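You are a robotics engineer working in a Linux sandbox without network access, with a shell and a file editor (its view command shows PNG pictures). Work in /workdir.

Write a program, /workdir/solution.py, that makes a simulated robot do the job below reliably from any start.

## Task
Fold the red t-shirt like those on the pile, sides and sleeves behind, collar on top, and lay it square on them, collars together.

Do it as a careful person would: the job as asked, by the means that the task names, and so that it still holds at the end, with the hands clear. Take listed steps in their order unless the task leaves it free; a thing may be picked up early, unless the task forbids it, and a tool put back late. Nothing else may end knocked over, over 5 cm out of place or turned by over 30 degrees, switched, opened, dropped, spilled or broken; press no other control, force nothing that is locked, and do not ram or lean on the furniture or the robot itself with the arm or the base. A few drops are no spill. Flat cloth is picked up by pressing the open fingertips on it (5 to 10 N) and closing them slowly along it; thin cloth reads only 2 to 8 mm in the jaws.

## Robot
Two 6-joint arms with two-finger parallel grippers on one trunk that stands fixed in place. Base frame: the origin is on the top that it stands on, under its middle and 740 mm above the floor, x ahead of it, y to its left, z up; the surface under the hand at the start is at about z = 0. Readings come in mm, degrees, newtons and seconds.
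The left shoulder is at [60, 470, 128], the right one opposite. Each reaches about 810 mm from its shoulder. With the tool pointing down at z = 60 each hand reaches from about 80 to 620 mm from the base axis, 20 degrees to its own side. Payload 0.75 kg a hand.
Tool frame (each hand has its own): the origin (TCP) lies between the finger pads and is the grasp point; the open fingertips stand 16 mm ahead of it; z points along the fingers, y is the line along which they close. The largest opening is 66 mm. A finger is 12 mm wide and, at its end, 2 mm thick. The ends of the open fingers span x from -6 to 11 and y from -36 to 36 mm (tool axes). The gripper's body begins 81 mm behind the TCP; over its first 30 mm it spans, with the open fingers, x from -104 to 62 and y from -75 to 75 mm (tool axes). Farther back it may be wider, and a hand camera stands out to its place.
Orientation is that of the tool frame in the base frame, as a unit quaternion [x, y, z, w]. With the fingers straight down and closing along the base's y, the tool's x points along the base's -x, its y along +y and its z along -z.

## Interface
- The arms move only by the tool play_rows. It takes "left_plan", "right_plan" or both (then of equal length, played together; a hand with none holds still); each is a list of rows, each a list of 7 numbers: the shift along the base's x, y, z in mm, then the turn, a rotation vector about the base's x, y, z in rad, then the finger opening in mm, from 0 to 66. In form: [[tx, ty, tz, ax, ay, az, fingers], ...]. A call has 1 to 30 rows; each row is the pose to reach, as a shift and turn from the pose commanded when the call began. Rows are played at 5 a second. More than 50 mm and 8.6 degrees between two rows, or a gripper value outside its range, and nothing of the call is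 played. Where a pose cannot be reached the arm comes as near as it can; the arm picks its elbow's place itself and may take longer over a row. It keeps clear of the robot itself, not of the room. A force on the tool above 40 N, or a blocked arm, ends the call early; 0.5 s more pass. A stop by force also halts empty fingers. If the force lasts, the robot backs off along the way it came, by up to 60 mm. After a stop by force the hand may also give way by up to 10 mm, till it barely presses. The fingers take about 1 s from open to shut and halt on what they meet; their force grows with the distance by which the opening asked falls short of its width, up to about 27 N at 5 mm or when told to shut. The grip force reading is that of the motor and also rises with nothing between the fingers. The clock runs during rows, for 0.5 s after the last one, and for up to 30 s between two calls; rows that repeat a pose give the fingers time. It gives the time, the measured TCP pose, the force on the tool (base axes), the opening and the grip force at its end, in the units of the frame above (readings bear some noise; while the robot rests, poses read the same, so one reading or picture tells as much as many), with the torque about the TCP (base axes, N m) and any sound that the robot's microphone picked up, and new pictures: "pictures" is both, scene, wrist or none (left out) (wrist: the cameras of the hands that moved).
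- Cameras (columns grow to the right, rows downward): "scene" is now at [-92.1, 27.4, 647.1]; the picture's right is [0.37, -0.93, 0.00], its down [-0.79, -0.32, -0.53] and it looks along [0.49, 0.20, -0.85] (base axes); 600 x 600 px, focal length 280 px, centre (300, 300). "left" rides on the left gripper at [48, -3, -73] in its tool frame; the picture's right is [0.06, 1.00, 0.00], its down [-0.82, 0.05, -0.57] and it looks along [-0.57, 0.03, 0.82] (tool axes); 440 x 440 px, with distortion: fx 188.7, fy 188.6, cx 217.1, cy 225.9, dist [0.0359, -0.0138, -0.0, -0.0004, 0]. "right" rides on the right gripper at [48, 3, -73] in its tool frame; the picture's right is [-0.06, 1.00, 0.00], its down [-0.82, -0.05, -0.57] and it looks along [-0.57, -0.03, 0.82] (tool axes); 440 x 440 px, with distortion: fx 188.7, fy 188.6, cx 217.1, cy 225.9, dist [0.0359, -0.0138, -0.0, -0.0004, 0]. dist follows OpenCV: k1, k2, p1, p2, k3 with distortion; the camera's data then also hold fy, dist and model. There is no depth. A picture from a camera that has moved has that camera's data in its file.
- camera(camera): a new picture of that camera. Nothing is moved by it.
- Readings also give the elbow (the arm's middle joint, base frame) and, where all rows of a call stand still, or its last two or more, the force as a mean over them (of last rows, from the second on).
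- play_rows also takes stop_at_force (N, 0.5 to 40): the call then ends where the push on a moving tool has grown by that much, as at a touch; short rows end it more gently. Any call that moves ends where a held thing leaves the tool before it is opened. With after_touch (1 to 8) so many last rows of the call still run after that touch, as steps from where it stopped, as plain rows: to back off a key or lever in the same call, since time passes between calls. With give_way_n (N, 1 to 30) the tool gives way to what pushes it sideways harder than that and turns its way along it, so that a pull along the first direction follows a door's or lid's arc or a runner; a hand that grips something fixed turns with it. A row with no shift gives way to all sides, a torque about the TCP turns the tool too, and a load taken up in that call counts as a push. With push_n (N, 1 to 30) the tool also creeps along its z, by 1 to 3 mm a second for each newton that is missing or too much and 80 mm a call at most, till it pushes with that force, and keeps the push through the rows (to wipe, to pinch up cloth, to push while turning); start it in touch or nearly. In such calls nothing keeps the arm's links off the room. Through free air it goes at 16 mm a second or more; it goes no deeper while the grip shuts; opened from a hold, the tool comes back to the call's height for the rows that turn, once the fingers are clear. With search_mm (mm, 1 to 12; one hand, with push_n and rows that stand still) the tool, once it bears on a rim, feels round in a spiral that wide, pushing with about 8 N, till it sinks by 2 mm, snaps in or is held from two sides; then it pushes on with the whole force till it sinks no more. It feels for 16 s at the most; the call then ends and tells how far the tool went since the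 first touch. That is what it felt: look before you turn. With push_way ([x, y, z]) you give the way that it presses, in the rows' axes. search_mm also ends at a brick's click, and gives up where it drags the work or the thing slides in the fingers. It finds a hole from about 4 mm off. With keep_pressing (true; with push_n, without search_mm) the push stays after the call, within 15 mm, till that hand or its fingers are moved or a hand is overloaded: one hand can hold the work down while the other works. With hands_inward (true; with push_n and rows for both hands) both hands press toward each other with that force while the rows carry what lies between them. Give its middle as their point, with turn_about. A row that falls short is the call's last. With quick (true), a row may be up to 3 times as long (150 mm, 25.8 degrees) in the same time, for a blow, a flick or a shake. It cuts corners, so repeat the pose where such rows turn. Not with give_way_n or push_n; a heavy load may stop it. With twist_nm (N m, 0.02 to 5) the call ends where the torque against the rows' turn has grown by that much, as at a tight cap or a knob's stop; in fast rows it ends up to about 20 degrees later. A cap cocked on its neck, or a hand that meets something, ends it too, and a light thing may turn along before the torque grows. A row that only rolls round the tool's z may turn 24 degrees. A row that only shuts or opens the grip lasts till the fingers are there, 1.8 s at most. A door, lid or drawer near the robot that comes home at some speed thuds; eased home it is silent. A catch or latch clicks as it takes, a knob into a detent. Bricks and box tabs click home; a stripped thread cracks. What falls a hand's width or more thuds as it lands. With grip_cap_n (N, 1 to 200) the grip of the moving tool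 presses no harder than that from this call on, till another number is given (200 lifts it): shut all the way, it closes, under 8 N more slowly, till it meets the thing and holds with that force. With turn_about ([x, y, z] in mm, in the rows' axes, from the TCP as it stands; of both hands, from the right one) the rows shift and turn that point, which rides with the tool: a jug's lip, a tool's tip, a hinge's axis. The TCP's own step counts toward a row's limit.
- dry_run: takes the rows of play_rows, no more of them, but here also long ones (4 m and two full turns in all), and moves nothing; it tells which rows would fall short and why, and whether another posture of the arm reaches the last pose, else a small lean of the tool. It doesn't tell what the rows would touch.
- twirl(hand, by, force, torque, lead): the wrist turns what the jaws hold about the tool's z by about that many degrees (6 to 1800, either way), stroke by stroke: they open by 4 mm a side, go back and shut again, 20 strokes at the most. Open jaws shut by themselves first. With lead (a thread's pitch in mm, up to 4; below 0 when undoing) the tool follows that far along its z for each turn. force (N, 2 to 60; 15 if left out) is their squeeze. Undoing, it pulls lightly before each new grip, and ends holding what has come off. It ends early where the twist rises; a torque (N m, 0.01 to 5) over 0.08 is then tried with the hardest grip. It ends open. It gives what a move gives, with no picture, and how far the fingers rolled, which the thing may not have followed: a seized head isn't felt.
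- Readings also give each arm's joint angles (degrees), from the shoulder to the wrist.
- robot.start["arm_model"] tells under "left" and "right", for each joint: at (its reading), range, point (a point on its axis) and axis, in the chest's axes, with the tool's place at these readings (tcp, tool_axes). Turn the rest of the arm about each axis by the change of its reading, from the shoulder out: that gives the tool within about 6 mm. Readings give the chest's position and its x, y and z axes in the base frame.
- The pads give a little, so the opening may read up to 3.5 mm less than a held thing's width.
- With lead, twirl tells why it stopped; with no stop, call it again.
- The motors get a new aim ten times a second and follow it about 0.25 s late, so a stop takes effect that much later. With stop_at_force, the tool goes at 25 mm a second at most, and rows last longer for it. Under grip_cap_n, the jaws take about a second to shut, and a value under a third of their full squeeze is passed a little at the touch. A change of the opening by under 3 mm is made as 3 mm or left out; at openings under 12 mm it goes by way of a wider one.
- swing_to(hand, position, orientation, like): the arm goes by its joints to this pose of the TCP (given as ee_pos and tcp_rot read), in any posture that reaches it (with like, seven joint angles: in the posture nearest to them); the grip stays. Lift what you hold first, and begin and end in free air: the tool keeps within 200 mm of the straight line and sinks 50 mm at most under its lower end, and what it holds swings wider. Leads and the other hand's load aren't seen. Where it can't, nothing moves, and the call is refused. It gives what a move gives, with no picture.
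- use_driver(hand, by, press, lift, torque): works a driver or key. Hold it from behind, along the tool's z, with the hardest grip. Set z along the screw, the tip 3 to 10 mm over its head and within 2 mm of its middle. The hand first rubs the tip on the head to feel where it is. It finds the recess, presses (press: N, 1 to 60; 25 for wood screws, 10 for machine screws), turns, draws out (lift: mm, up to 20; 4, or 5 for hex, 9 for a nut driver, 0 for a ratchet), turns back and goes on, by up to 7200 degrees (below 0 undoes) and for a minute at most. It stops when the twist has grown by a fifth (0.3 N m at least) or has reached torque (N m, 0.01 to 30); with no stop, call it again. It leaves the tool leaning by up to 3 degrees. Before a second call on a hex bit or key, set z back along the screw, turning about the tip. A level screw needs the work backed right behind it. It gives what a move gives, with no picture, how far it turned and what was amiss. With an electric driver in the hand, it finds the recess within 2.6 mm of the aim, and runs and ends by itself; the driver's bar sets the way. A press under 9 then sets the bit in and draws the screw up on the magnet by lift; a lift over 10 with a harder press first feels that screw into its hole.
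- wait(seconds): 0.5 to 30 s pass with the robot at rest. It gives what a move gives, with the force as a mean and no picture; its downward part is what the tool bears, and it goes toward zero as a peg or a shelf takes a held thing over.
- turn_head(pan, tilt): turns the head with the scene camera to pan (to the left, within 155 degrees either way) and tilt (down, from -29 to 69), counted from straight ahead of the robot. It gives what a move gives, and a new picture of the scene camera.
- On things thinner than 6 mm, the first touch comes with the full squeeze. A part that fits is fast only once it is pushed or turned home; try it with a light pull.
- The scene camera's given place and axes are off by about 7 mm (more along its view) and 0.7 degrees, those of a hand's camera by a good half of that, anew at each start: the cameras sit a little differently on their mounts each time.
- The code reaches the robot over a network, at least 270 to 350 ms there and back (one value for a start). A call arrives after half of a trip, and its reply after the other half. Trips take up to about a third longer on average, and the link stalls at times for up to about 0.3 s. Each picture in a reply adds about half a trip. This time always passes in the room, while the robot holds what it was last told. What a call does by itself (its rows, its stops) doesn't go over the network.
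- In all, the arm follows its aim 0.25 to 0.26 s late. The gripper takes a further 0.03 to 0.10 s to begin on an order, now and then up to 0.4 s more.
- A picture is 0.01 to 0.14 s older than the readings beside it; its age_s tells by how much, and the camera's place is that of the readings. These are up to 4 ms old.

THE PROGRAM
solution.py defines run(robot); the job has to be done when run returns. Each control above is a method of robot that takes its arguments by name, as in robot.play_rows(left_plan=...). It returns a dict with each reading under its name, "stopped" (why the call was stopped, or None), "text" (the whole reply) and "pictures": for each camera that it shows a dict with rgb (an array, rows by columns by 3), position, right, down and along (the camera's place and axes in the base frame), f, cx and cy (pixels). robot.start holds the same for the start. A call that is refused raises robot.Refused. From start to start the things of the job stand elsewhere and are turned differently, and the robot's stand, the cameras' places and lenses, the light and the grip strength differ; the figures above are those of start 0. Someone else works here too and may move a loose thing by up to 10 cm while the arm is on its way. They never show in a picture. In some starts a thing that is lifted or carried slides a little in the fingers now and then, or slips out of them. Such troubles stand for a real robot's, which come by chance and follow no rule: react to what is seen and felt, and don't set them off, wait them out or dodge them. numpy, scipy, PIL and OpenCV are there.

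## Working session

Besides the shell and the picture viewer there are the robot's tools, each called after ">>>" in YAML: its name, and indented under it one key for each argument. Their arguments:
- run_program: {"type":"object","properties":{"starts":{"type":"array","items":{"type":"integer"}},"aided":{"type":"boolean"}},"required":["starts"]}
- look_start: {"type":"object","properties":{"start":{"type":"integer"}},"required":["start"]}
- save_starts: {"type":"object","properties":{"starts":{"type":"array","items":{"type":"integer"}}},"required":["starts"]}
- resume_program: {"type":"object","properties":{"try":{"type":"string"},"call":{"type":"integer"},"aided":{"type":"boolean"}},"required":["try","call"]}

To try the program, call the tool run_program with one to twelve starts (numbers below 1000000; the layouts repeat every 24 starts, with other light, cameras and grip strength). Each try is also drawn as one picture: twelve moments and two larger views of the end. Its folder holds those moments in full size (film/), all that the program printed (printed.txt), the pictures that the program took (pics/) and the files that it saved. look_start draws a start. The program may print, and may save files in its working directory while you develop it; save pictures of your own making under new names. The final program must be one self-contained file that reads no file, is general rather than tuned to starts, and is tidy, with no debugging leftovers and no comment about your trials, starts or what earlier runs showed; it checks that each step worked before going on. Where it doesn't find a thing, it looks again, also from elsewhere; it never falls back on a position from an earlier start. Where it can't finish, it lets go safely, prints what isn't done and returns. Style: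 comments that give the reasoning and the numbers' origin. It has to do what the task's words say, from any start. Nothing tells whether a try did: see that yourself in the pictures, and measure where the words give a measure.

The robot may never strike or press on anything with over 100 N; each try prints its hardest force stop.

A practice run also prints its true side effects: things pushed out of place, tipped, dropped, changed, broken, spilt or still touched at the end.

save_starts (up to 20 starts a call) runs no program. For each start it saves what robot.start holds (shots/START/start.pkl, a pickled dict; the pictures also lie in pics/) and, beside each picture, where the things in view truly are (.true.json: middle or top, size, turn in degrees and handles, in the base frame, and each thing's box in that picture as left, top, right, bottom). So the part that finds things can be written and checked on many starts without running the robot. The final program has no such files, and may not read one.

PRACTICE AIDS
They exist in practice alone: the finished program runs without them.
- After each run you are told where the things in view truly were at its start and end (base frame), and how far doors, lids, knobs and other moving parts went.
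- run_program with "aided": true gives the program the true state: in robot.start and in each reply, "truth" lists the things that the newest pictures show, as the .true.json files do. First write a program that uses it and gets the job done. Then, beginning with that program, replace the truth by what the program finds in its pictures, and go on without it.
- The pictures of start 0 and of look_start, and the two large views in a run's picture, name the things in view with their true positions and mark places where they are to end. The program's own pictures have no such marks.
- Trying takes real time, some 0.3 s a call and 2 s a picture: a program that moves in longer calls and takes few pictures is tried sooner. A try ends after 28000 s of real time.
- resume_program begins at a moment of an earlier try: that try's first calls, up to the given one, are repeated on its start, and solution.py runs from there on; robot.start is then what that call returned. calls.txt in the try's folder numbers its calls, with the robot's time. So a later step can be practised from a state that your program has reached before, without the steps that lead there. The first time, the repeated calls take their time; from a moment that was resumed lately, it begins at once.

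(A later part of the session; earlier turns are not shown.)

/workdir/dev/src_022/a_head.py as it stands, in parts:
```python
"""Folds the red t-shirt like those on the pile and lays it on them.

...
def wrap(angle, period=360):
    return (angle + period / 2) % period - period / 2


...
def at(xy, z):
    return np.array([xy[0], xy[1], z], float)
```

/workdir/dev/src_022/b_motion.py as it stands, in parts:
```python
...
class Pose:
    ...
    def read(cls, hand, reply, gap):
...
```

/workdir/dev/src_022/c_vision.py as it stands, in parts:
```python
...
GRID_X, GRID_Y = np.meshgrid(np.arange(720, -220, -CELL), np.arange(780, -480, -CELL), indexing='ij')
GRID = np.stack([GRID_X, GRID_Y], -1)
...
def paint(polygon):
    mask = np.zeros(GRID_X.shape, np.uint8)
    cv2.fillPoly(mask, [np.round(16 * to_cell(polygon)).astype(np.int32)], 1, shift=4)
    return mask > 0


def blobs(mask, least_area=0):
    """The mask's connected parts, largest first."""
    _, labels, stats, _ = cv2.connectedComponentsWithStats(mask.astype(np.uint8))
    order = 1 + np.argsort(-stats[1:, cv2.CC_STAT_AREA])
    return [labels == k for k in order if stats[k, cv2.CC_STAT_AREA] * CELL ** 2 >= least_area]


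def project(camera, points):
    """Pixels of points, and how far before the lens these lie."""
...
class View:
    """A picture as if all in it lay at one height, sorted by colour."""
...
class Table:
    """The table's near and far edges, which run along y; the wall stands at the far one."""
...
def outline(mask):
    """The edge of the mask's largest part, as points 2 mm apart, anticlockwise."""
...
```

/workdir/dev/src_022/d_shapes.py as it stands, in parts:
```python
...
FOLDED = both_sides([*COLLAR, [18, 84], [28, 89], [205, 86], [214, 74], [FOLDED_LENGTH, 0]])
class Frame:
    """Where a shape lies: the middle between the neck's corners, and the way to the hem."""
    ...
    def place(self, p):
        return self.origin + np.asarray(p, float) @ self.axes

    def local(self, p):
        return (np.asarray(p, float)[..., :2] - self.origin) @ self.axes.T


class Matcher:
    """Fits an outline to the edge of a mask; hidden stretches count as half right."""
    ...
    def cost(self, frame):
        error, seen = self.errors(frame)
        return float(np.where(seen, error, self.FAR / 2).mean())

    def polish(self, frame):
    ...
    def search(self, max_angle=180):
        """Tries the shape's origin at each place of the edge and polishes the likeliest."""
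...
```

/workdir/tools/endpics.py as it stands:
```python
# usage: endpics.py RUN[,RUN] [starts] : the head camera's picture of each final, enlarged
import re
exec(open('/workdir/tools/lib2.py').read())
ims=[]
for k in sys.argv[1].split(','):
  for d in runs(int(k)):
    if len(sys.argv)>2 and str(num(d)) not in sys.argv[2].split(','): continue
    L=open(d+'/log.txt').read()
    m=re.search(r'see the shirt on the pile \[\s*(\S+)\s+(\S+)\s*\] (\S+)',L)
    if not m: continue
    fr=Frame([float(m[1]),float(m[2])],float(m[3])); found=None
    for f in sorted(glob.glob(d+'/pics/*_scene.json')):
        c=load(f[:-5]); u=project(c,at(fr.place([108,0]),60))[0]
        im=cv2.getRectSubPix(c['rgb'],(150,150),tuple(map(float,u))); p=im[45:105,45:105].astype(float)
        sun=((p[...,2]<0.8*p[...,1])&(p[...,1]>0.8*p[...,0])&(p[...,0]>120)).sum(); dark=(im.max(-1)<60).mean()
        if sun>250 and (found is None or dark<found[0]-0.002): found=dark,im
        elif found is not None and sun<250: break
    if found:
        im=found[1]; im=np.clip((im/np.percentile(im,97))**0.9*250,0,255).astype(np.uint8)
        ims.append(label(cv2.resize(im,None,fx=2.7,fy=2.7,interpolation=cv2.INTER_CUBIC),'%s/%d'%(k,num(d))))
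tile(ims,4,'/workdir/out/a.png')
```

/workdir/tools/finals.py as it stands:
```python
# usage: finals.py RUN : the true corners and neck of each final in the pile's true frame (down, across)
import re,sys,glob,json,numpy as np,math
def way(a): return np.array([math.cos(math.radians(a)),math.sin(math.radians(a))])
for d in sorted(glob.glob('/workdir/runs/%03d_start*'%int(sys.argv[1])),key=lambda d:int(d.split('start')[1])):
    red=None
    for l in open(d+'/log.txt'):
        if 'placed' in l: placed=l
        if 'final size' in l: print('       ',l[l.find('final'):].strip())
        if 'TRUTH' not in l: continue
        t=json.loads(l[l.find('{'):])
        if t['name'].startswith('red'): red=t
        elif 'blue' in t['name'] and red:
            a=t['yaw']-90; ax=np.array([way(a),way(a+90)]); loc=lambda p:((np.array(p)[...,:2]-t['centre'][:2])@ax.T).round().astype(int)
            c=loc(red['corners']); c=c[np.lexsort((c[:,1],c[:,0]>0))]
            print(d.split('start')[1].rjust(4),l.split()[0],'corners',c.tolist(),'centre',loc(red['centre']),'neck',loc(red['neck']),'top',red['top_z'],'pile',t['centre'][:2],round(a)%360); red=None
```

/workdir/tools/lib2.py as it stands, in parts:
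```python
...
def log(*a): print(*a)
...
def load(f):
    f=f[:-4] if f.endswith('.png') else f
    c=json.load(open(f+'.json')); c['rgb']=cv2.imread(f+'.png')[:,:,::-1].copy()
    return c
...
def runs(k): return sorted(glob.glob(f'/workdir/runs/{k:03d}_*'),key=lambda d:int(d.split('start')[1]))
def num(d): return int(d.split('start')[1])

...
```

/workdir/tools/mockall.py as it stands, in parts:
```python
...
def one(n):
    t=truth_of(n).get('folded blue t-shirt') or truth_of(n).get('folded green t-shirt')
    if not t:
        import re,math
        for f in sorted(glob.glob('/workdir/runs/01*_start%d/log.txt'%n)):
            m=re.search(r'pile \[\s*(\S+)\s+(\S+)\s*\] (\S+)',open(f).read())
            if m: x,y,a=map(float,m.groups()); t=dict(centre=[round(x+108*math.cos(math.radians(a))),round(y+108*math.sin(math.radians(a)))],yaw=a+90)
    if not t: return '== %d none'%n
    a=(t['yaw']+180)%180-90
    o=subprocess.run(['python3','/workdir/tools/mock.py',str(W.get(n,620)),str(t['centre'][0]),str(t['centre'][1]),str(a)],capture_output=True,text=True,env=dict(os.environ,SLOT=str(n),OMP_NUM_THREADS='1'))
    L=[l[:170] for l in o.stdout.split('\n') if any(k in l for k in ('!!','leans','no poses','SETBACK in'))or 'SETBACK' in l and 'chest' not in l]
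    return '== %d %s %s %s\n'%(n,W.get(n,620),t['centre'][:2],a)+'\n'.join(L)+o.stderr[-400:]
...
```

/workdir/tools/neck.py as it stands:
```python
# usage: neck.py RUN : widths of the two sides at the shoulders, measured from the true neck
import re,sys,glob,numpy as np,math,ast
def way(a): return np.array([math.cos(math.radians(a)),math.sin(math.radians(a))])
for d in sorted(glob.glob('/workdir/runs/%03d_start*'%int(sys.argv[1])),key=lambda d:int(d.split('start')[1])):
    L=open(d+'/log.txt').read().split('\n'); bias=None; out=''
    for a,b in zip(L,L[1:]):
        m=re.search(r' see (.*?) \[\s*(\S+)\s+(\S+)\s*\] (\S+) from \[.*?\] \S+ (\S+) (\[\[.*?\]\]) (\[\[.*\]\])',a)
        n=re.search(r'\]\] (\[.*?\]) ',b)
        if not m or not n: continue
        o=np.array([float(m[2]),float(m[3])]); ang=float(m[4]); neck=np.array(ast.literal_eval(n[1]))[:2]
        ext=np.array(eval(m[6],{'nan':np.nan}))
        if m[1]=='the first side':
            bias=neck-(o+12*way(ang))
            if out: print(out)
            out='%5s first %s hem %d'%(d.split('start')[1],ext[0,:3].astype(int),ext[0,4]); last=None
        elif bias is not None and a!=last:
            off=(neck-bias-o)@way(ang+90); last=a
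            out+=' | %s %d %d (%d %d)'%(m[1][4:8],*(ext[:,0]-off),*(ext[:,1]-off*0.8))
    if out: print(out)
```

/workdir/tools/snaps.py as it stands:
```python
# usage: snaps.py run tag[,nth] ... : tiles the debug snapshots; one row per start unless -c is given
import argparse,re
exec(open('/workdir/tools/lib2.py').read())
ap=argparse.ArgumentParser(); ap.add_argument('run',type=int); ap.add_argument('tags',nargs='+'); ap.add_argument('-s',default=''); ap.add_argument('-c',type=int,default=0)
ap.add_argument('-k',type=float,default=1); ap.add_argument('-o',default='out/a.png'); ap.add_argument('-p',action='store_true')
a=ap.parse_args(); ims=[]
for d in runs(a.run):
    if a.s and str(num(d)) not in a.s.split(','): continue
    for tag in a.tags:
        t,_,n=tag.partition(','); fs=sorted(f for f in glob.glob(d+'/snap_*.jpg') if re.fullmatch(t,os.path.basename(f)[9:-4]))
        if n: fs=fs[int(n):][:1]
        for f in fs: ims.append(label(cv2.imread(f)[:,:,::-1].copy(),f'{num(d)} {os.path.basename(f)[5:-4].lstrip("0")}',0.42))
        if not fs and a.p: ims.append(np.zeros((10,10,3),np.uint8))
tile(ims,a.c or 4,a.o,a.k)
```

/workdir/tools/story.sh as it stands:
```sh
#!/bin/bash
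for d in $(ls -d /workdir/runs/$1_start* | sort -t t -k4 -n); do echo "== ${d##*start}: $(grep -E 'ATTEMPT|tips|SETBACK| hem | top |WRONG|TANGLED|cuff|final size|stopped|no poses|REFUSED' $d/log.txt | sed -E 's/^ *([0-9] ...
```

```bash
cd /workdir; python3 tools/scissor.py 023; python3 tools/finals.py 023; tools/story.sh 023; python3 tools/endpics.py 023
```

```text
023  75 n 2 w 5.4 5.8 z 14  8 e   0   0 lean along -15 -18 about -27  21 yaw  -90   96 dz -6 | half 171 gain  15 turn   4 proud L 2 R 11 {'scoop': 16, 'inset': 15}
023  78 n 2 w 6.3 6.3 z 18  2 e   2  -3 lean along   0  -9 about -41  13 yaw  -78   90 dz  5 | half 147 gain  29 turn   9 proud L 3 R 15 {'scoop': 9, 'inset': 22}
023  80 n 2 w 5.3 5.9 z 12  9 e   2   2 lean along -16 -16 about -20  27 yaw  -90   90 dz  1 | half 183 gain  10 turn   5 proud L 4 R 6 {'scoop': 16, 'inset': 22}
023  83 n 2 w 6.7 6.7 z 12 11 e  -1   2 lean along  -9  -9 about -21  28 yaw  -90   90 dz -11 | half 165 gain  -1 turn   3 proud L 4 R 10 {'scoop': 9, 'inset': 15}
023  84 n 3 w 8.4 4.9 z 11  7 e   1   2 lean along -16 -18 about -20  31 yaw  -90   90 dz -2 | half 172 gain  15 turn   2 proud L 2 R 8 {'scoop': 16, 'inset': 15}
023  86 n 2 w 8.6 5.9 z 11 -3 e   3   0 lean along -16 -17 about -34   6 yaw  -90  -78 dz  1 | half 171 gain  21 turn  -4 proud L 5 R 2 {'scoop': 16, 'inset': 22}
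023  88 n 2 w 7.2 6.1 z  6  4 e  -3   1 lean along  -9  -8 about -14  14 yaw   90   90 dz -2 | half 168 gain   7 turn  12 proud L 1 R 8 {'scoop': 9, 'inset': 15}
023  89 n 2 w 5.9 4.9 z  6  8 e   2   1 lean along -16 -17 about -20  14 yaw   90   96 dz  1 | half 184 gain   0 turn  -2 proud L 7 R 17 {'scoop': 16, 'inset': 15}
023  91 n 2 w 6.5 5.8 z  7  1 e   0   0 lean along  -8  -9 about -13  21 yaw   90   90 dz -7 | half 183 gain   7 turn   1 proud L 7 R 16 {'scoop': 9, 'inset': 22}
lw rw lz rz le re dz labout
[[ 0.24  0.09  0.71 -0.58  0.53 -0.65  0.6  -0.8 ]
 [-0.27  0.45  0.23  0.17 -0.56 -0.19  0.09  0.06]
 [ 0.49  0.08 -0.08 -0.27  0.26  0.42  0.06 -0.06]]
  75 177.5 corners [[-113, -86], [-111, 78], [123, -87], [104, 74]] centre [17 -9] neck [-109  -31] top 79.0 pile [182.0, -163.0] 178
        final size [10.  8.] turn 4 off [[5.0, -8.0, 14.0, 1.0], [-19.0, -11.0, -3.0, 5.0]] proud [ 5.  2.  3. 11.]
  78 183.1 corners [[-97, -103], [-103, 51], [140, -69], [120, 84]] centre [33 -9] neck [-93 -48] top 83.0 pile [215.0, -131.0] 194
        final size [ 9. -2.] turn 9 off [[23.0, -4.0, 29.0, 2.0], [-26.0, -30.0, 9.0, 5.0]] proud [ 5.  3.  4. 15.]
  80 200.6 corners [[-99, -107], [-125, 84], [101, -91], [93, 83]] centre [ 0 -1] neck [-121   -5] top 76.0 pile [134.0, -191.0] 199
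        final size [ 0. 15.] turn 5 off [[-1.0, -19.0, -2.0, -19.0], [-16.0, -2.0, 3.0, 17.0]] proud [6. 4. 1. 6.]
  83 178.4 corners [[-79, -95], [-87, 69], [143, -70], [110, 65]] centre [32 -6] neck [-76 -40] top 82.0 pile [82.0, -227.0] 179
        final size [ -6. -14.] turn 3 off [[23.0, 14.0, 17.0, 8.0], [-5.0, -20.0, 7.0, -7.0]] proud [ 5.  4.  5. 10.]
  84 185.3 corners [[-110, -88], [-106, 120], [99, -79], [93, 82]] centre [-3 14] neck [-119   12] top 81.0 pile [58.0, -218.0] 190
        final size [2. 9.] turn 2 off [[-8.0, -13.0, -6.0, -12.0], [4.0, 13.0, 11.0, 20.0]] proud [2. 2. 3. 8.]
  86 214.1 corners [[-104, -93], [-102, 100], [103, -86], [111, 87]] centre [ 7 -1] neck [-112   -8] top 77.0 pile [185.0, -183.0] 203
        final size [ 3. 14.] turn -4 off [[-11.0, 2.0, -9.0, 4.0], [4.0, 17.0, -12.0, 2.0]] proud [6. 5. 1. 2.]
  88 164.2 corners [[-75, -124], [-108, 57], [129, -80], [98, 68]] centre [ 21 -16] neck [-98 -49] top 81.0 pile [107.0, -203.0] 152
        final size [-1. -3.] turn 12 off [[30.0, -8.0, 24.0, -14.0], [-34.0, -41.0, 12.0, 5.0]] proud [5. 1. 2. 8.]
  89 166.4 corners [[-97, -97], [-102, 102], [113, -94], [116, 74]] centre [15  3] neck [-115    3] top 78.0 pile [242.0, -93.0] 157
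        final size [19.  6.] turn -2 off [[-11.0, -5.0, 8.0, 14.0], [3.0, 8.0, -6.0, 0.0]] proud [ 3.  7.  2. 17.]
        final size [-6. 12.] turn 1 off [[12.0, 10.0, 6.0, 4.0], [-11.0, 1.0, -9.0, 3.0]] proud [ 6.  7.  3. 16.]
== 73: ;  @3 A0;top 1 6.9;tips 408;hem 6.3;top -1 4.3;cuff None;TANGLED;tips 451;hem 5.4;top -1 1.1;hem 1.8;top 1 4.6;top 1 4.6;top 1 4.8;SETBACK the collar did not come to lie open
  @126 A1;top 1 5.2;tips 464;hem 6.1;top -1 1.4;hem 1.6;top 1 1.6;WRONG WAY UP;tips 470;
== 75: ;  @3 A0;top 1 6.5;tips 420;hem 2.0;top 1 1.2;FINAL;
== 78: ;  @3 A0;top 1 5.6;tips 410;hem 1.0;top 1 1.4;FINAL;SETBACK the shirt does not lie square on the pile;
== 80: ;  @3 A0;top 1 6.4;tips 413;hem 6.2;top 1 4.2;cuff (186, 62));hem 5.3;top 1 5.0;cuff (98, 40));hem 3.5;top 1 2.1;FINAL;
== 83: ;  @3 A0;top -1 7.4;tips 408;hem 2.2;top 1 1.6;FINAL;
== 84: ;  @3 A0;top 1 7.5;tips 409;hem 2.2;top 1 1.3;FINAL;
== 85: ;  @3 A0;top -1 6.0;tips 422;hem 6.8;top 1 4.8;cuff (40, 64));SETBACK the fingers shut on nothing
  @57 A1;top 1 4.2;tips 428;hem 5.4;top -1 4.7;cuff (194, 194));TANGLED;tips 431;hem 7.3;top -1 5.1;cuff (194, 108));hem 5.9;top -1 4.6;cuff (92, 126));hem 5.6;top 1 1.2;hem 1.4;top 1 2.2;WRONG WAY UP;
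== 86: ;  @3 A0;top 1 7.3;tips 406;hem 5.8;top -1 4.9;cuff None;TANGLED;tips 411;hem 3.5;top 1 1.6;FINAL;
== 88: ;  @3 A0;top 1 6.2;tips 430;hem 1.8;top 1 2.1;FINAL;SETBACK the shirt does not lie square on the pile;
== 89: ;  @3 A0;top -1 7.3;tips 437;hem 3.9;top 1 2.1;FINAL;SETBACK something sticks out of the folded shirt;
== 91: ;  @3 A0;top -1 6.4;tips 430;hem 1.3;top 1 1.8;FINAL;SETBACK something sticks out of the folded shirt;
== 93: ;  @3 A0;top 1 6.7;tips 429;hem 1.9;top 1 2.1;SETBACK the second side did not come out right
  @108 A1;top -1 5.9;tips 399;hem 7.9;top 1 4.6;cuff (194, 104));hem 5.3;top -1 4.3;cuff (78, 100));hem 5.9;top -1 3.8;cuff (96, 76));hem 1.9;top 1 5.2;
```

View /workdir/out/a.png

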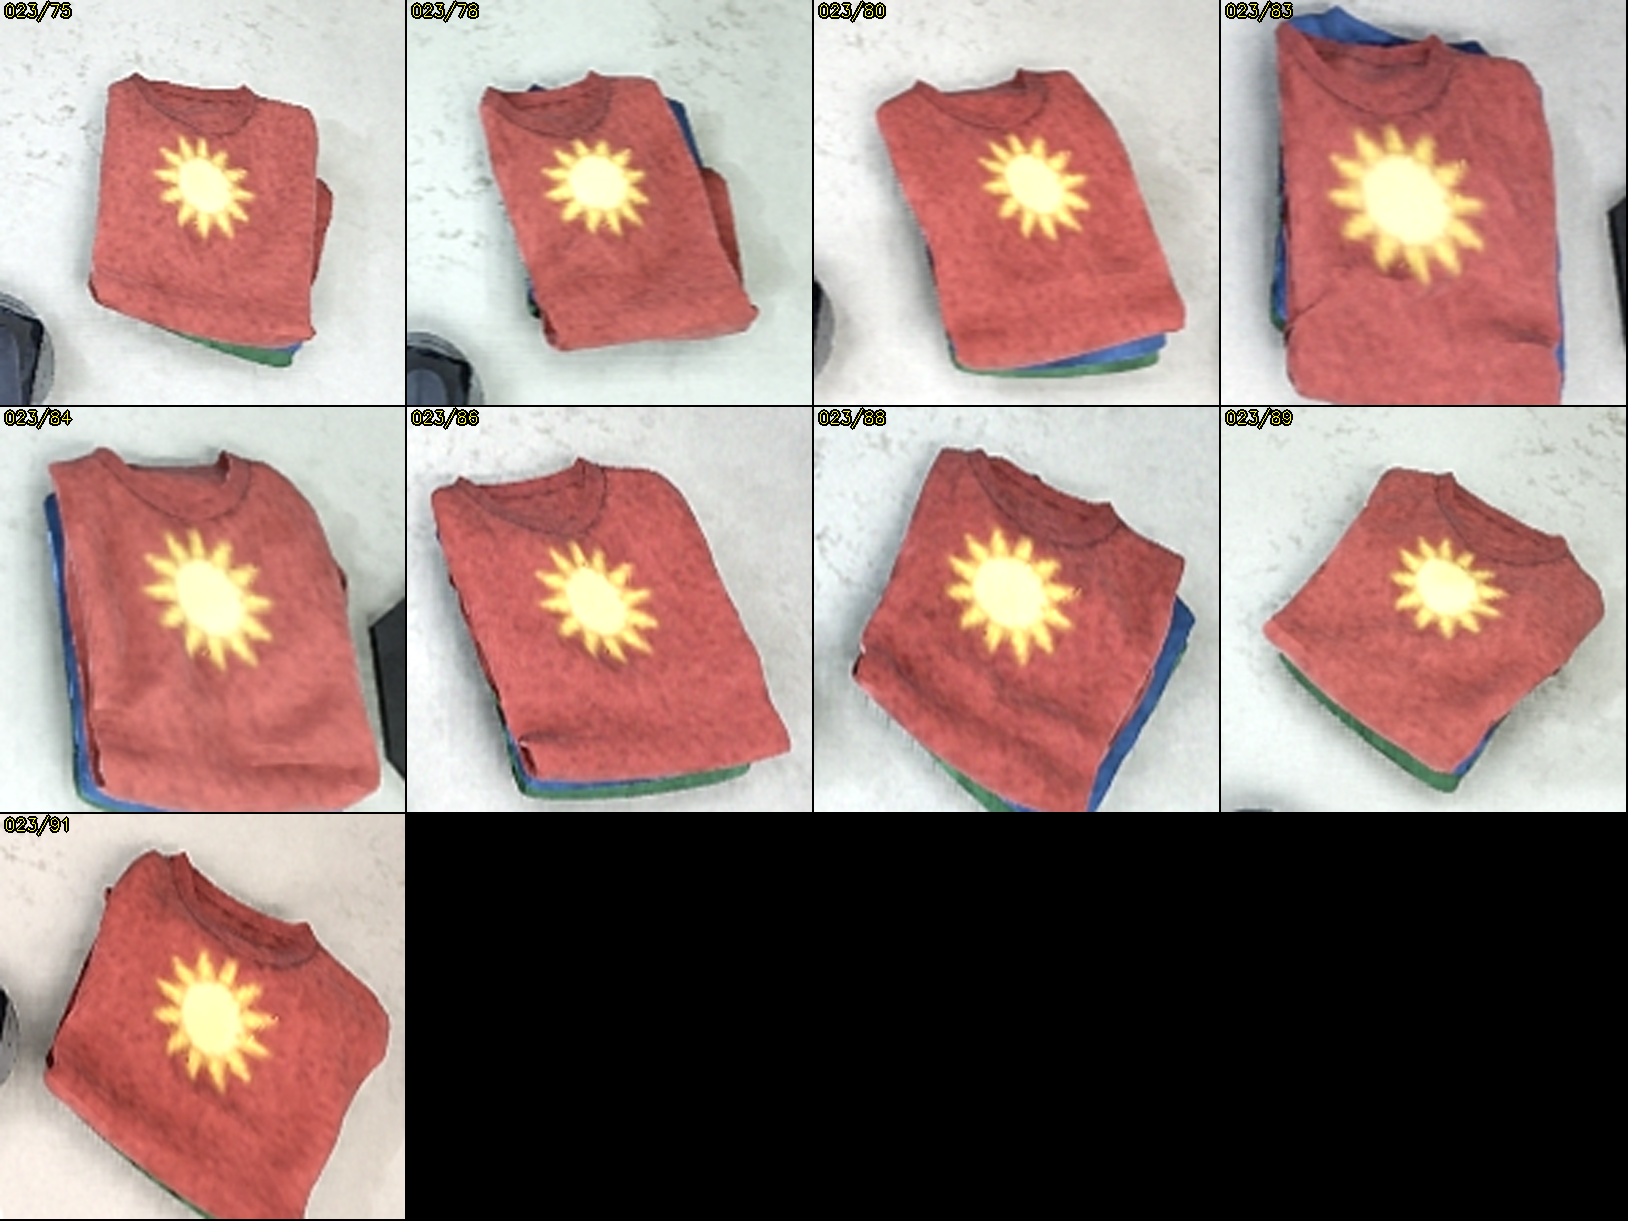

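```bash
cd /workdir; python3 tools/snaps.py 23 'held,-1' 'final,-1' -c 6 -k 1.8; grep -h -E 'placed|lifted| end |pile now|leans' runs/023_start{78,83,88,80,84}/log.txt | cut -c1-260
```

```text
149.6 #46 leans [(68, [13.0, -27.0]), (68, [18.0, 11.0])] 25
172.1 #53 lifted real 1545 l [290. -48. 264.] F[ 0. -3.  3.] w5.5/32.9 r [ 324. -156.  259.] F[11. 11.  6.] w5.5/32.1 [[276, -41, 81], [317, -140, 121], [307, -47, 99], [286, -78, 117]] [325.0, -70.0, 48.0] 286.0
172.1 #53 pile now [-0. -0.] 0
178.2 #55 placed 198 204 real 1631 l [  94. -104.   59.] F[-0.  3.  4.] w5.5/33.2 r [ 121. -210.   62.] F[2. 3. 5.] w5.5/32.6 [[221, -39, 49], [229, -147, 57], [242, -57, 51], [223, -103, 47]] [294.0, -62.0, 43.0] 77.0
178.2 #55 leans [array([ 20., -22.]), array([29., 29.])] 27
183.1 #57 end real 1659 [[222, -39, 48], [229, -147, 56], [244, -57, 51], [223, -103, 48]] [294.0, -62.0, 43.0] 83.0
145.0 #43 leans [(-91, [28.0, -26.0]), (90, [19.0, 29.0])] 35
167.1 #50 lifted real 1500 l [ 176. -159.  238.] F[  2. -11.   5.] w6.4/13.7 r [ 180. -288.  249.] F[4. 6. 6.] w6.2/24.2 [[136, -198, 50], [163, -261, 60], [164, -189, 81], [171, -267, 160]] [176.0, -222.0, 45.0] 265.0
167.1 #50 pile now [0. 0.] 0
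173.0 #52 placed 181 196 real 1577 l [ -14. -175.   60.] F[ -1. -18.   9.] w6.2/13.8 r [  -7. -295.   61.] F[-1.  1.  6.] w5.6/23.8 [[120, -176, 43], [141, -246, 52], [128, -171, 54], [61, -257, 57]] [155.0, -186.0, 43.0] 83.0
173.0 #52 leans [array([-17., -19.]), array([34.,  6.])] 31
178.4 #54 end real 1611 [[126, -178, 43], [144, -249, 51], [133, -173, 53], [63, -257, 56]] [159.0, -188.0, 43.0] 82.0
131.5 #43 leans [(60, [-7.0, -36.0]), (66, [8.0, 2.0])] 20
153.7 #50 lifted real 1331 l [ 209. -190.  256.] F[-2. -0.  2.] w6.4/24.5 r [ 153. -303.  258.] F[5. 8. 7.] w5.5/25.2 [[192, -204, 86], [165, -256, 87], [222, -205, 101], [181, -242, 126]] [217.0, -229.0, 58.0] 287.0
153.7 #50 pile now [-0.  2.] -1
159.5 #52 placed 188 199 real 1415 l [ 41. -95.  69.] F[ 0. 17. -2.] w6.1/24.5 r [ -19. -211.   58.] F[ 5. -7.  2.] w5.2/24.9 [[170, -171, 48], [146, -248, 46], [187, -169, 53], [135, -202, 53]] [216.0, -206.0, 43.0] 90.0
159.5 #52 leans [array([-4., -7.]), array([36., -6.])] 27
164.2 #54 end real 1452 [[170, -171, 47], [146, -248, 45], [188, -170, 53], [135, -202, 53]] [216.0, -206.0, 43.0] 81.0
167.1 #53 leans [(67, [11.0, -29.0]), (73, [1.0, 5.0])] 25
189.5 #60 lifted real 1698 l [206. -87. 256.] F[-2. 11. -5.] w4.6/32.4 r [ 248. -205.  255.] F[7. 9. 5.] w5.4/32.2 [[210, -117, 84], [253, -211, 76], [229, -116, 91], [238, -179, 109]] [252.0, -157.0, 35.0] 274.0
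189.5 #60 pile now [ 0. -0.] 0
195.4 #62 placed 190 200 real 1754 l [  20. -157.   61.] F[ 2. 14.  1.] w4.5/31.9 r [  65. -277.   59.] F[-0.  0.  6.] w5.4/31.9 [[172, -127, 48], [225, -215, 49], [187, -127, 55], [180, -193, 50]] [248.0, -147.0, 30.0] 75.0
195.4 #62 leans [array([ -2., -22.]), array([30., 19.])] 30
200.6 #64 end real 1773 [[173, -126, 47], [226, -215, 49], [188, -127, 54], [180, -192, 49]] [247.0, -147.0, 28.0] 76.0
143.6 #43 leans [(-114, [-17.0, -37.0]), (53, [-10.0, 17.0])] 25
174.4 #53 lifted real 1589 l [ 143. -118.  248.] F[-2.  4. -1.] w6.5/23.4 r [ 168. -250.  250.] F[3. 7. 5.] w4.6/23.1 [[140, -177, 64], [170, -306, 54], [167, -214, 64], [158, -249, 103]] [180.0, -228.0, 30.0] 262.0
174.4 #53 pile now [ 0. -2.] 1
180.1 #55 placed 182 196 real 1649 l [ -39. -156.   67.] F[ 2. -0.  7.] w6.1/23.3 r [ -17. -285.   61.] F[ 1. -0.  5.] w4.2/22.7 [[118, -170, 50], [139, -340, 6], [152, -201, 49], [110, -257, 47]] [177.0, -209.0, 31.0] 76.0
180.1 #55 leans [array([-22., -21.]), array([34.,  7.])] 40
185.3 #57 end real 1671 [[119, -170, 49], [139, -340, 5], [153, -201, 49], [111, -257, 47]] [177.0, -209.0, 30.0] 81.0
```

View /workdir/out/a.png

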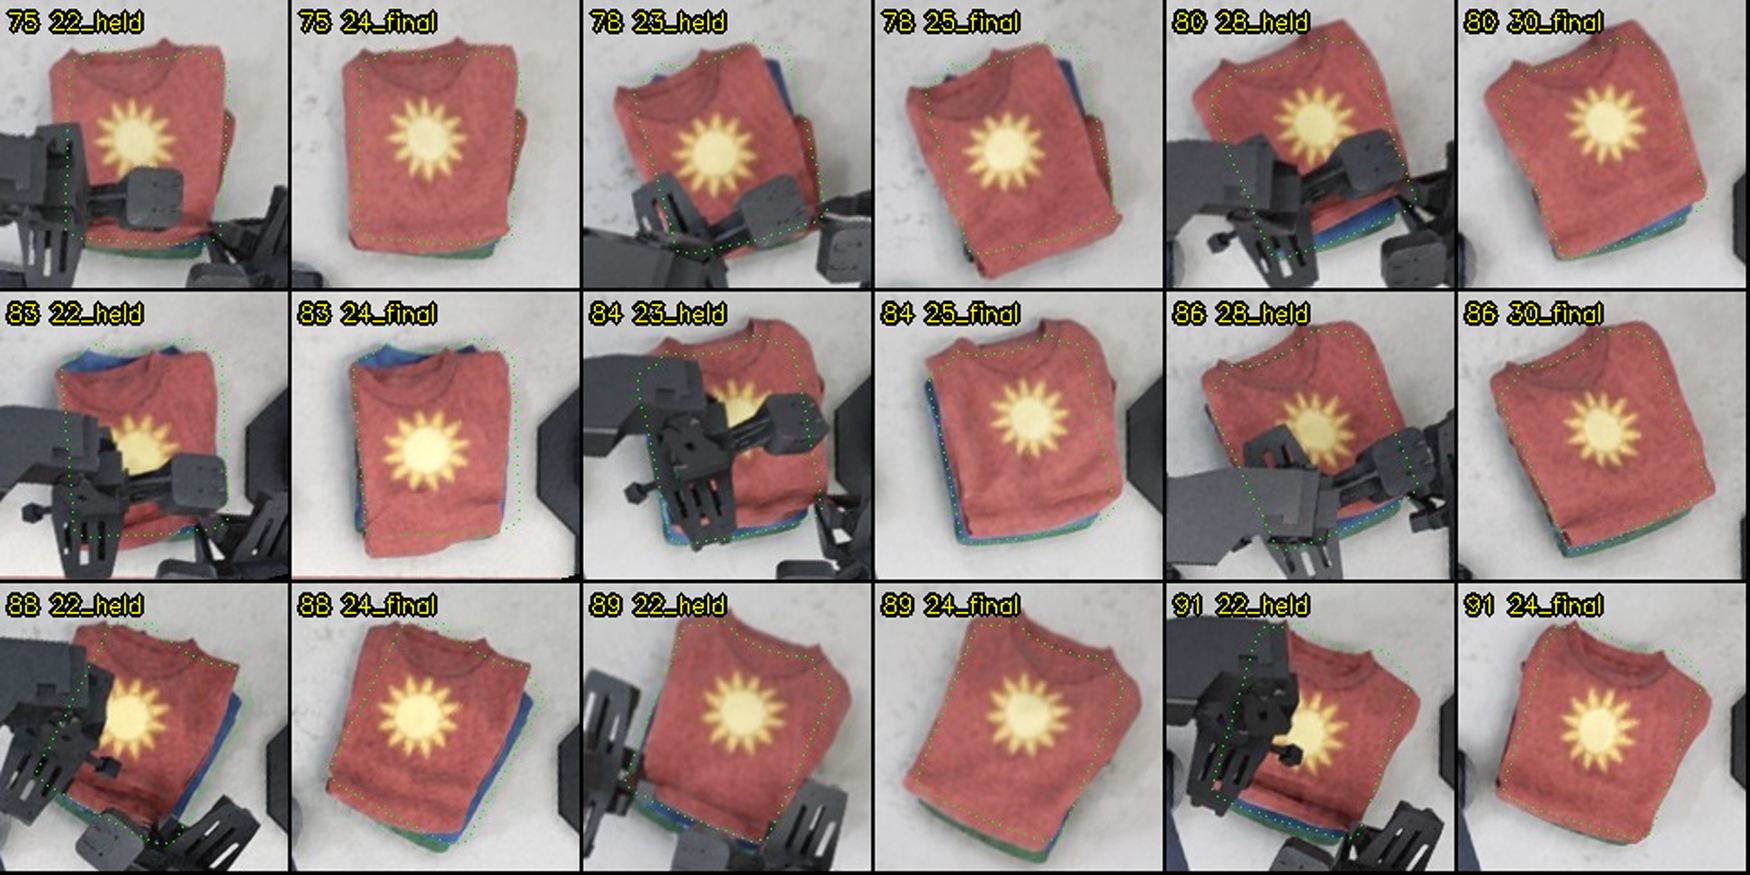

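```bash
cd /workdir; cat tools/lib2.py; ls runs/023_start83/pics | tail -12; tail -12 runs/023_start83/calls.txt | cut -c1-200; python3 tools/neck.py 023; grep -h 'PILE MOVED' runs/0{15,16,17,22,23}_*/log.txt | cut -c1-100 | head -60
```

```text
import json,glob,sys,os,pickle
def log(*a): print(*a)
for _f in sorted(glob.glob('/workdir/src/[a-y]_*.py')): exec(compile(open(_f).read(),_f,'exec'))
def load(f):
    f=f[:-4] if f.endswith('.png') else f
    c=json.load(open(f+'.json')); c['rgb']=cv2.imread(f+'.png')[:,:,::-1].copy()
    return c
def show(v,crop=(700,-200,620,-380),edge=True):
    im=np.clip(v.rgb*200,0,255).astype(np.uint8); im[~v.seen]=0
    im[~v.known]=(im[~v.known]*0.6+np.array([0,50,0])).astype(np.uint8)
    if edge and v.cloth is not None:
        cs=cv2.findContours(v.cloth.astype(np.uint8),cv2.RETR_LIST,cv2.CHAIN_APPROX_NONE)[0]; cv2.drawContours(im,cs,-1,(0,255,255),1)
    return im
def crop(im,x1=700,x0=-200,y1=620,y0=-380):
    a=to_cell([x1,y1]).astype(int); b=to_cell([x0,y0]).astype(int); return im[max(a[1],0):b[1],max(a[0],0):b[0]].copy()
def dot(im,p,col=(255,255,0),r=3): cv2.circle(im,tuple(to_cell(p).round().astype(int)),r,col,-1)
def line(im,P,col=(0,255,0),closed=False): cv2.polylines(im,[np.round(16*to_cell(np.array(P,float))).astype(np.int32)],closed,col,1,cv2.LINE_AA,4)
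def tile(ims,cols,out,scale=1):
    ims=list(ims)
    H=max(i.shape[0] for i in ims);W=max(i.shape[1] for i in ims)
    ims=[cv2.copyMakeBorder(i,0,H-i.shape[0]+2,0,W-i.shape[1]+2,cv2.BORDER_CONSTANT) for i in ims]
    while len(ims)%cols: ims.append(np.zeros_like(ims[0]))
    m=np.vstack([np.hstack(ims[i:i+cols]) for i in range(0,len(ims),cols)])
    if scale!=1: m=cv2.resize(m,None,fx=scale,fy=scale,interpolation=cv2.INTER_AREA if scale<1 else cv2.INTER_CUBIC)
    cv2.imwrite(out,m[:,:,::-1])
def label(im,t,s=0.55):
    im=np.ascontiguousarray(im); cv2.putText(im,str(t),(4,16),0,s,(0,0,0),3); cv2.putText(im,str(t),(4,16),0,s,(255,255,0),1); return im
def truth_of(n):
    T={}
    for m in [k for k in map(int,os.listdir('/workdir/shots')) if k%24==n%24]:
        for g in glob.glob(f'/workdir/shots/{m}/pics/*.true.json'):
            for t in json.load(open(g))['things']: T[t['name']]=t
    return T
def runs(k): return sorted(glob.glob(f'/workdir/runs/{k:03d}_*'),key=lambda d:int(d.split('start')[1]))
def num(d): return int(d.split('start')[1])

class DV:
    def __init__(s,o):
        u=lambda a:np.unpackbits(a)[:GRID_X.size].reshape(GRID_X.shape)>0
        s.cloth,s.known,s.yellow=u(o['cloth']),u(o['known']),u(o['yellow']); s.jpg=o['jpg']
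    def im(s): return cv2.imdecode(s.jpg,1)
def dataset(): return [o for f in sorted(glob.glob('/workdir/dev/ds_*.pkl')) for o in pickle.load(open(f,'rb'))]
def held_by(o,h):
    d=np.linalg.norm(o['own']-o['hands'][h],axis=1); k=int(np.argmin(d))
    return 'abBA'[k] if d[k]<60 else 'n' if np.linalg.norm(o['neck']-o['hands'][h])<95 else '?'
def state_of(o): return ''.join(held_by(o,h) for h in sorted(o['hands']))
059_right.json
059_right.png
062_right.json
062_right.png
064_scene.json
064_scene.png
066_scene.json
066_scene.png
068_scene.json
068_scene.png
069_right.json
069_right.png
44 146.5 s play_rows
45 149.0 s play_rows
46 152.5 s play_rows
47 157.0 s play_rows
48 157.3 s camera
49 161.5 s play_rows
50 167.1 s play_rows
51 171.1 s play_rows
52 173.0 s play_rows
53 174.9 s play_rows
54 178.4 s play_rows
55 179.3 s camera
   75 first [-80 -80 -79] hem -83 | seco -83 86 (-81 89) | seco -84 84 (-80 89) | half -87 83 (-87 82) | shir -80 116 (-80 98)
   78 first [-66 -65 -69] hem -68 | seco -68 76 (-68 78) | seco -80 63 (-76 70) | half -83 63 (-82 72) | shir -64 110 (-63 114)
   80 first [-65 -68 -69] hem -72 | seco -66 104 (-69 103) | seco -70 102 (-69 98) | half -85 97 (-81 93) | shir -107 92 (-103 82)
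   83 first [-77 -71 -68] hem -67 | seco -81 77 (-76 80) | seco -98 58 (-87 63) | half -102 62 (-95 64) | shir -56 115 (-62 94)
   84 first [-73 -73 -74] hem -80 | seco -74 100 (-72 95) | seco -77 92 (-76 88) | half -81 90 (-82 88) | shir -94 95 (-95 86)
   86 first [-74 -72 -75] hem -82 | seco -71 97 (-70 97) | seco -96 73 (-91 73) | half -100 70 (-95 68) | shir -70 125 (-70 118)
   88 first [-82 -75 -70] hem -63 | seco -82 88 (-76 83) | seco -88 80 (-82 77) | half -91 76 (-86 74) | shir -81 100 (-80 82)
   89 first [-86 -88 -84] hem -77 | seco -91 86 (-89 80) | seco -95 88 (-90 77) | half -101 82 (-97 80) | shir -74 124 (-74 102)
   91 first [-90 -85 -79] hem -75 | seco -90 95 (-83 91) | seco -100 83 (-90 81) | half -102 80 (-96 77) | shir -92 116 (-88 98)
   93 first [-78 -77 -77] hem -78 | seco -83 93 (-84 89)
371.4 #111 PILE MOVED [1. 2. 1.] at pinched
379.4 #113 PILE MOVED [ 0. -2.  0.] at trailed
147.2 #48 PILE MOVED [-3.  1.  8.] at pinched
166.8 #54 PILE MOVED [-2.  1.  2.] at end
 83.6 #23 PILE MOVED [-2. -1.  0.] at seen
176.9 #54 PILE MOVED [ 0.  1. -2.] at end
178.4 #54 PILE MOVED [ 4. -2. -4.] at end
```

```bash
cd /workdir; cat > tools/finalset.py <<'E'
# the finals of some runs: pictures, the pile as seen, and the truth
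import re
exec(open('/workdir/tools/lib2.py').read())
def finalset(ks):
    out=[]
    for k in ks:
      for d in runs(k):
        L=open(d+'/log.txt').read()
        m=re.search(r'see the shirt on the pile \[\s*(\S+)\s+(\S+)\s*\] (\S+) from \[\s*(\S+)\s+(\S+)\s*\] (\S+)',L)
        if not m: continue
        T={}
        for l in L[:m.start()].split('\n'):
            if 'TRUTH' in l: t=json.loads(l[l.find('{'):]); T[t['name']]=t
        fr=Frame([float(m[1]),float(m[2])],float(m[3])); pile=Frame([float(m[4]),float(m[5])],float(m[6]))
        fs=sorted(glob.glob(d+'/pics/*_scene.json')); found=None
        for i,f in enumerate(fs):
            c=load(f[:-5]); u=project(c,at(fr.place([108,0]),60))[0]
            im=cv2.getRectSubPix(c['rgb'],(150,150),tuple(map(float,u))); p=im[45:105,45:105].astype(float)
            sun=((p[...,2]<0.8*p[...,1])&(p[...,1]>0.8*p[...,0])&(p[...,0]>120)).sum(); dark=(im.max(-1)<60).mean()
            if sun>250 and (found is None or dark<found[0]-0.002): found=dark,i
            elif found is not None and sun<250: break
        if not found: continue
        t=re.search(r'table (\S+) (\S+)',L); table=Table.__new__(Table); table.near,table.far=float(t[1]),float(t[2]); table.mask=(GRID_X>table.near+8)&(GRID_X<table.far+25)
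        out.append(dict(name='%d/%d'%(k,num(d)),final=load(fs[found[1]][:-5]),held=load(fs[found[1]-1][:-5]) if glob.glob(d+'/snap*held*') else None,pile=pile,frame=fr,table=table,red=T['red t-shirt'],blue=T.get('folded blue t-shirt'),log=L[:m.end()]))
    return out
E
cat > /tmp/cal.py <<'E'
exec(open('/workdir/tools/finalset.py').read())
S=finalset([15,16,17,22,23]); pickle.dump([{k:v for k,v in s.items() if k not in('table','pile','frame')}|dict(table=(s['table'].near,s['table'].far),pile=(s['pile'].origin,s['pile'].angle),frame=(s['frame'].origin,s['frame'].angle)) for s in S],open('/tmp/S.pkl','wb'))
print(len(S))
for H in (61,52,44):
  E=[]
  for s in S:
    if not s['blue']: continue
    v=View(s['final'],H,s['table']); pts=s['pile'].local(outline(blobs(v.cloth)[0]))-[108.5,0]
    tp=Frame(s['blue']['centre'][:2],s['blue']['yaw']-90); c=tp.local(np.array(s['red']['corners'])); n=tp.local(np.array(s['red']['neck']))
    # the outline's points that are extreme along the diagonals
    diag=[[-1,-1],[-1,1],[1,-1],[1,1]]
    seen=np.array([pts[np.argmax(pts@d)] for d in diag]); true=np.array([c[np.argmax(c@d)] for d in diag])
    E.append((seen-true).ravel())
  E=np.array(E); E=E[np.abs(E).max(1)<60]; print(H,len(E),'mean',np.median(E,0).round(),'sd',(1.48*np.median(np.abs(E-np.median(E,0)),0)).round())
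E
python3 /tmp/cal.py
```

```text
47
61 46 mean [ 3.  4.  5. -7. -6.  3. -7.  2.] sd [7. 4. 6. 7. 3. 4. 4. 4.]
52 46 mean [-2.  5.  0. -3. -7.  4. -9.  7.] sd [7. 4. 5. 7. 4. 4. 5. 5.]
44 46 mean [ -6.   7.  -4.   0.  -9.   6. -10.  11.] sd [7. 4. 6. 7. 5. 4. 6. 6.]
```

```bash
cd /workdir; cat > /tmp/ld.py <<'E'
exec(open('/workdir/tools/lib2.py').read())
import re
S=pickle.load(open('/tmp/S.pkl','rb'))
for s in S:
    t=Table.__new__(Table); t.near,t.far=s['table']; t.mask=(GRID_X>t.near+8)&(GRID_X<t.far+25); s['table']=t
    s['pile']=Frame(*s['pile']); s['frame']=Frame(*s['frame'])
def fit(view,guess,shape=FOLDED):
    view.cloth=blobs(view.cloth)[0]; m=Matcher(view.cloth,view.known,shape)
    moved = GRID[view.cloth].mean(0) - GRID[paint(guess.place(shape))].mean(0)
    f=min((m.polish(m.polish(g)) for g in [guess]+[Frame(guess.origin+moved,guess.angle+t) for t in(-12,0,12)]),key=m.cost); return f,m.cost(f)
E
cat > /tmp/cal2.py <<'E'
exec(open('/tmp/ld.py').read())
E=[]
for s in S:
    v=View(s['final'],55,s['table']); f,cost=fit(v,s['pile']); o=outline(v.cloth); pts=s['pile'].local(o)-[108.5,0]
    seen=np.c_[pts.min(0),pts.max(0)].ravel()-[-113,107,-90,96]
    tr='';
    if s['blue']:
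        tp=Frame(s['blue']['centre'][:2],s['blue']['yaw']-90); c=np.vstack([tp.local(np.array(s['red']['corners'])),tp.local(np.array(s['red']['neck']))-[6,0]])
        tr=np.c_[c.min(0),c.max(0)].ravel()-[-114.5,114.5,-94.5,94.5]; E.append(seen-tr)
    r=cv2.minAreaRect(o.astype(np.float32)); ang=wrap(r[2]-s['pile'].angle,90); size=sorted(r[1])
    area=v.cloth.sum()*4; hull=cv2.contourArea(cv2.convexHull(o.astype(np.float32)))
    sun=f.local(GRID[v.yellow&v.cloth].mean(0)) if (v.yellow&v.cloth).any() else [0,0]
    print(s['name'].ljust(6),'seen',str(seen.round().astype(int)).ljust(18),'true',str(np.round(tr).astype(int)).ljust(18),'rect %3d x %3d %3d'%(*size,ang),'turn %3d'%wrap(f.angle-s['pile'].angle),'fill %.2f convex %.3f cost %.1f'%(area/size[0]/size[1],cv2.contourArea(o.astype(np.float32))/hull,cost),'sun',np.round(sun))
E=np.array(E); print(np.median(E,0),1.48*np.median(np.abs(E-np.median(E,0)),0))
E
python3 /tmp/cal2.py
```

```text
15/3   seen [-3 -3 -6 -3]      true [ 7 -4 -2 -8]      rect 183 x 218   5 turn   4 fill 0.85 convex 0.958 cost 2.5 sun [ 97. -16.]
15/6   seen [ -5   7 -19  -8]  true [ 0 -5 -2 -9]      rect 187 x 225   9 turn   4 fill 0.87 convex 0.962 cost 4.1 sun [93. -8.]
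15/8   seen [-14  -1  -2   8]  true [ -6 -16   3  -9]  rect 194 x 231   1 turn  -2 fill 0.87 convex 0.966 cost 5.6 sun [102.  -6.]
15/12  seen [-12   1 -10 -10]  true [-14  -7   6 -19]  rect 186 x 232   0 turn   0 fill 0.88 convex 0.960 cost 4.5 sun [ 87. -20.]
15/15  seen [ 6  4 -2  1]      true [13 -4  1 -1]      rect 188 x 216  -1 turn   0 fill 0.91 convex 0.963 cost 2.5 sun [106.   2.]
15/16  seen [-2 -1  1 -7]      true [ -8 -10  11  -4]  rect 176 x 220   0 turn   2 fill 0.83 convex 0.967 cost 3.9 sun [100.   2.]
15/19  seen [  2   7 -15   4]  true [ 0  1  9 -2]      rect 200 x 217  -6 turn  -5 fill 0.83 convex 0.955 cost 5.0 sun [102. -21.]
15/22  seen [-14  -8  -1   7]  true [-12 -18  -1   5]  rect 190 x 222   4 turn   7 fill 0.87 convex 0.950 cost 3.5 sun [96. -8.]
15/25  seen [18  4  1  5]      true [25 -1  4  1]      rect 190 x 202  -3 turn  -4 fill 0.89 convex 0.956 cost 3.9 sun [110.  -4.]
16/24  seen [ -6  -1 -10  -3]  true [-12  -7  -6  -4]  rect 193 x 224   0 turn   2 fill 0.89 convex 0.963 cost 4.3 sun [88. 11.]
16/29  seen [-10   5  -6   0]  true [-10  -2  -2  -5]  rect 190 x 234   2 turn   2 fill 0.89 convex 0.964 cost 4.9 sun [97. -1.]
16/31  seen [ -5  13 -12   5]  true [ 3  3 -8 -4]      rect 197 x 230   8 turn   1 fill 0.88 convex 0.960 cost 5.6 sun [108.  -0.]
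16/33  seen [-3 -6 -5 -5]      true [-10 -10  -7  -9]  rect 182 x 213   5 turn   6 fill 0.89 convex 0.967 cost 3.4 sun [97. -6.]
16/34  seen [-16   0  -6   9]  true [-11  -5  -7   6]  rect 196 x 231   4 turn   5 fill 0.89 convex 0.964 cost 5.4 sun [96.  1.]
16/35  seen [-19  -7   6   9]  true [-14 -11  11   7]  rect 188 x 230  -1 turn   0 fill 0.86 convex 0.959 cost 4.4 sun [108.   6.]
16/38  seen [-16  -6 -10   7]  true [-18 -10  17  17]  rect 196 x 220  -6 turn  -5 fill 0.86 convex 0.944 cost 3.7 sun [92. 11.]
16/41  seen [ -7  -7 -13   1]  true [-12  -4 -17  -3]  rect 194 x 213   7 turn   7 fill 0.88 convex 0.971 cost 3.4 sun [90. -4.]
16/42  seen [-9 -2  4 11]      true [ -9 -15   7   3]  rect 192 x 226  -1 turn   1 fill 0.85 convex 0.955 cost 4.5 sun [97. -3.]
16/44  seen [-11   0  10  25]  true [ 2 -8 19 10]      rect 201 x 229   0 turn   1 fill 0.85 convex 0.967 cost 5.6 sun [109.  26.]
17/27  seen [-12  -1 -48   9]  true [-13 -18 -40  -2]  rect 230 x 234   6 turn   3 fill 0.81 convex 0.968 cost 6.1 sun [84. -3.]
17/30  seen [-22   3 -12  26]  true [-17 -10   0  28]  rect 218 x 248   6 turn   4 fill 0.84 convex 0.957 cost 7.0 sun [83.  0.]
17/32  seen [-16  17 -37  17]  true [ -3   3 -30  13]  rect 244 x 246  -8 turn -10 fill 0.81 convex 0.971 cost 6.4 sun [87.  7.]
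17/36  seen [-6  1 -4  1]      true [-9 -4  7 -1]      rect 191 x 223   1 turn  -2 fill 0.87 convex 0.972 cost 4.1 sun [104.   5.]
17/37  seen [-12  -1 -29  19]  true [-10 -12  14  20]  rect 228 x 232  -2 turn  -4 fill 0.83 convex 0.954 cost 6.6 sun [98.  6.]
17/43  seen [-9  1  9 22]      true [-11  -6  16  32]  rect 199 x 228  -1 turn   0 fill 0.90 convex 0.967 cost 5.9 sun [90.  9.]
17/45  seen [-13 -13   5  14]  true [-11 -19  10  -4]  rect 192 x 217   2 turn   0 fill 0.88 convex 0.961 cost 3.2 sun [82.  5.]
17/62  seen [-12  -9  11  14]  true [-11 -26  17  18]  rect 186 x 225   1 turn   0 fill 0.87 convex 0.960 cost 3.6 sun [94. 16.]
17/65  seen [ -9   7 -12   6]  true [-10  -8  -8   0]  rect 203 x 234   2 turn   1 fill 0.88 convex 0.959 cost 5.9 sun [100.  -1.]
22/26  seen [ -4   2 -30  -1]  true [-9 -7  2 -1]      rect 214 x 226   0 turn  -2 fill 0.88 convex 0.970 cost 6.1 sun [97. -5.]
22/27  seen [-12   7  -4 -28]  true [-17  -1  13 -32]  rect 159 x 240   2 turn   1 fill 0.86 convex 0.955 cost 6.4 sun [92. -8.]
22/28  seen [-13   7 -30  18]  true [-9 -1 -9 22]      rect 232 x 237  -3 turn   0 fill 0.83 convex 0.963 cost 7.3 sun [83. 19.]
22/32  seen [-8  9 -4 26]      true [-4 -3 11 28]      rect 214 x 235   2 turn   3 fill 0.88 convex 0.970 cost 6.8 sun [93. 19.]
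22/37  seen [-10   1 -31  33]  true [-7 -8  6 24]      rect 229 x 245  -8 turn -18 fill 0.82 convex 0.973 cost 7.7 sun [81. 58.]
22/39  seen [25 31 -5  0]      true [31 25  1  2]      rect 187 x 227   0 turn  -2 fill 0.88 convex 0.956 cost 3.9 sun [101.   4.]
22/43  seen [-2  6  8  1]      true [-2 -2 16 -9]      rect 179 x 227   0 turn   0 fill 0.87 convex 0.963 cost 3.7 sun [ 95. -13.]
22/46  seen [-14   3   1   1]  true [ -6  -3   6 -16]  rect 184 x 230   5 turn   6 fill 0.82 convex 0.953 cost 4.6 sun [105.  -4.]
22/47  seen [ -6  20 -12  26]  true [ 4 10 19 12]      rect 224 x 240  -3 turn  -2 fill 0.82 convex 0.964 cost 6.9 sun [93.  0.]
22/59  seen [18  3  7  5]      true [27 -1  7  7]      rect 178 x 204  -2 turn  -4 fill 0.88 convex 0.946 cost 4.8 sun [104.   5.]
23/75  seen [ -8  12 -17   3]  true [  0   9   8 -16]  rect 201 x 235   4 turn   3 fill 0.85 convex 0.963 cost 5.7 sun [91.  2.]
23/78  seen [  1  25 -21  -1]  true [ 12  26  -8 -11]  rect 194 x 238  10 turn   8 fill 0.84 convex 0.952 cost 4.7 sun [89. -6.]
23/80  seen [-12  -5 -13   7]  true [-13 -14 -13 -10]  rect 202 x 226   4 turn   5 fill 0.90 convex 0.958 cost 5.5 sun [95. 22.]
23/83  seen [ 13  22  -1 -10]  true [ 27  29  -1 -25]  rect 175 x 226   2 turn   3 fill 0.83 convex 0.955 cost 4.8 sun [109. -11.]
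23/84  seen [-11  -4   6  20]  true [-10 -16   6  26]  rect 198 x 226   1 turn   1 fill 0.86 convex 0.958 cost 5.1 sun [96. 10.]
23/86  seen [-7  2 -3 10]      true [-3 -4  2  5]      rect 198 x 229  -2 turn   2 fill 0.91 convex 0.970 cost 5.9 sun [111.   9.]
23/88  seen [ -2  11 -27 -21]  true [  6  14 -29 -26]  rect 185 x 225  10 turn  11 fill 0.89 convex 0.973 cost 3.9 sun [99. -8.]
23/89  seen [-10  12  -9  18]  true [-7  2 -2  8]      rect 209 x 241   0 turn  -2 fill 0.87 convex 0.961 cost 5.7 sun [78.  5.]Traceback (most recent call last):
  File "/tmp/cal2.py", line 13, in <module>
    print(s['name'].ljust(6),'seen',str(seen.round().astype(int)).ljust(18),'true',str(np.round(tr).astype(int)).ljust(18),'rect %3d x %3d %3d'%(*size,ang),'turn %3d'%wrap(f.angle-s['pile'].angle),'fill %.2f convex %.3f cost %.1f'%(area/size[0]/size[1],cv2.contourArea(o.astype(np.float32))/hull,cost),'sun',np.round(sun))
                                                                                       ~~~~~~~~^^^^
    return _wrapfunc(a, 'round', decimals=decimals, out=out)
    return _wrapit(obj, method, *args, **kwds)
    result = getattr(arr, method)(*args, **kwds)
TypeError: ufunc 'rint' not supported for the input types, and the inputs could not be safely coerced to any supported types according to the casting rule ''safe''
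```

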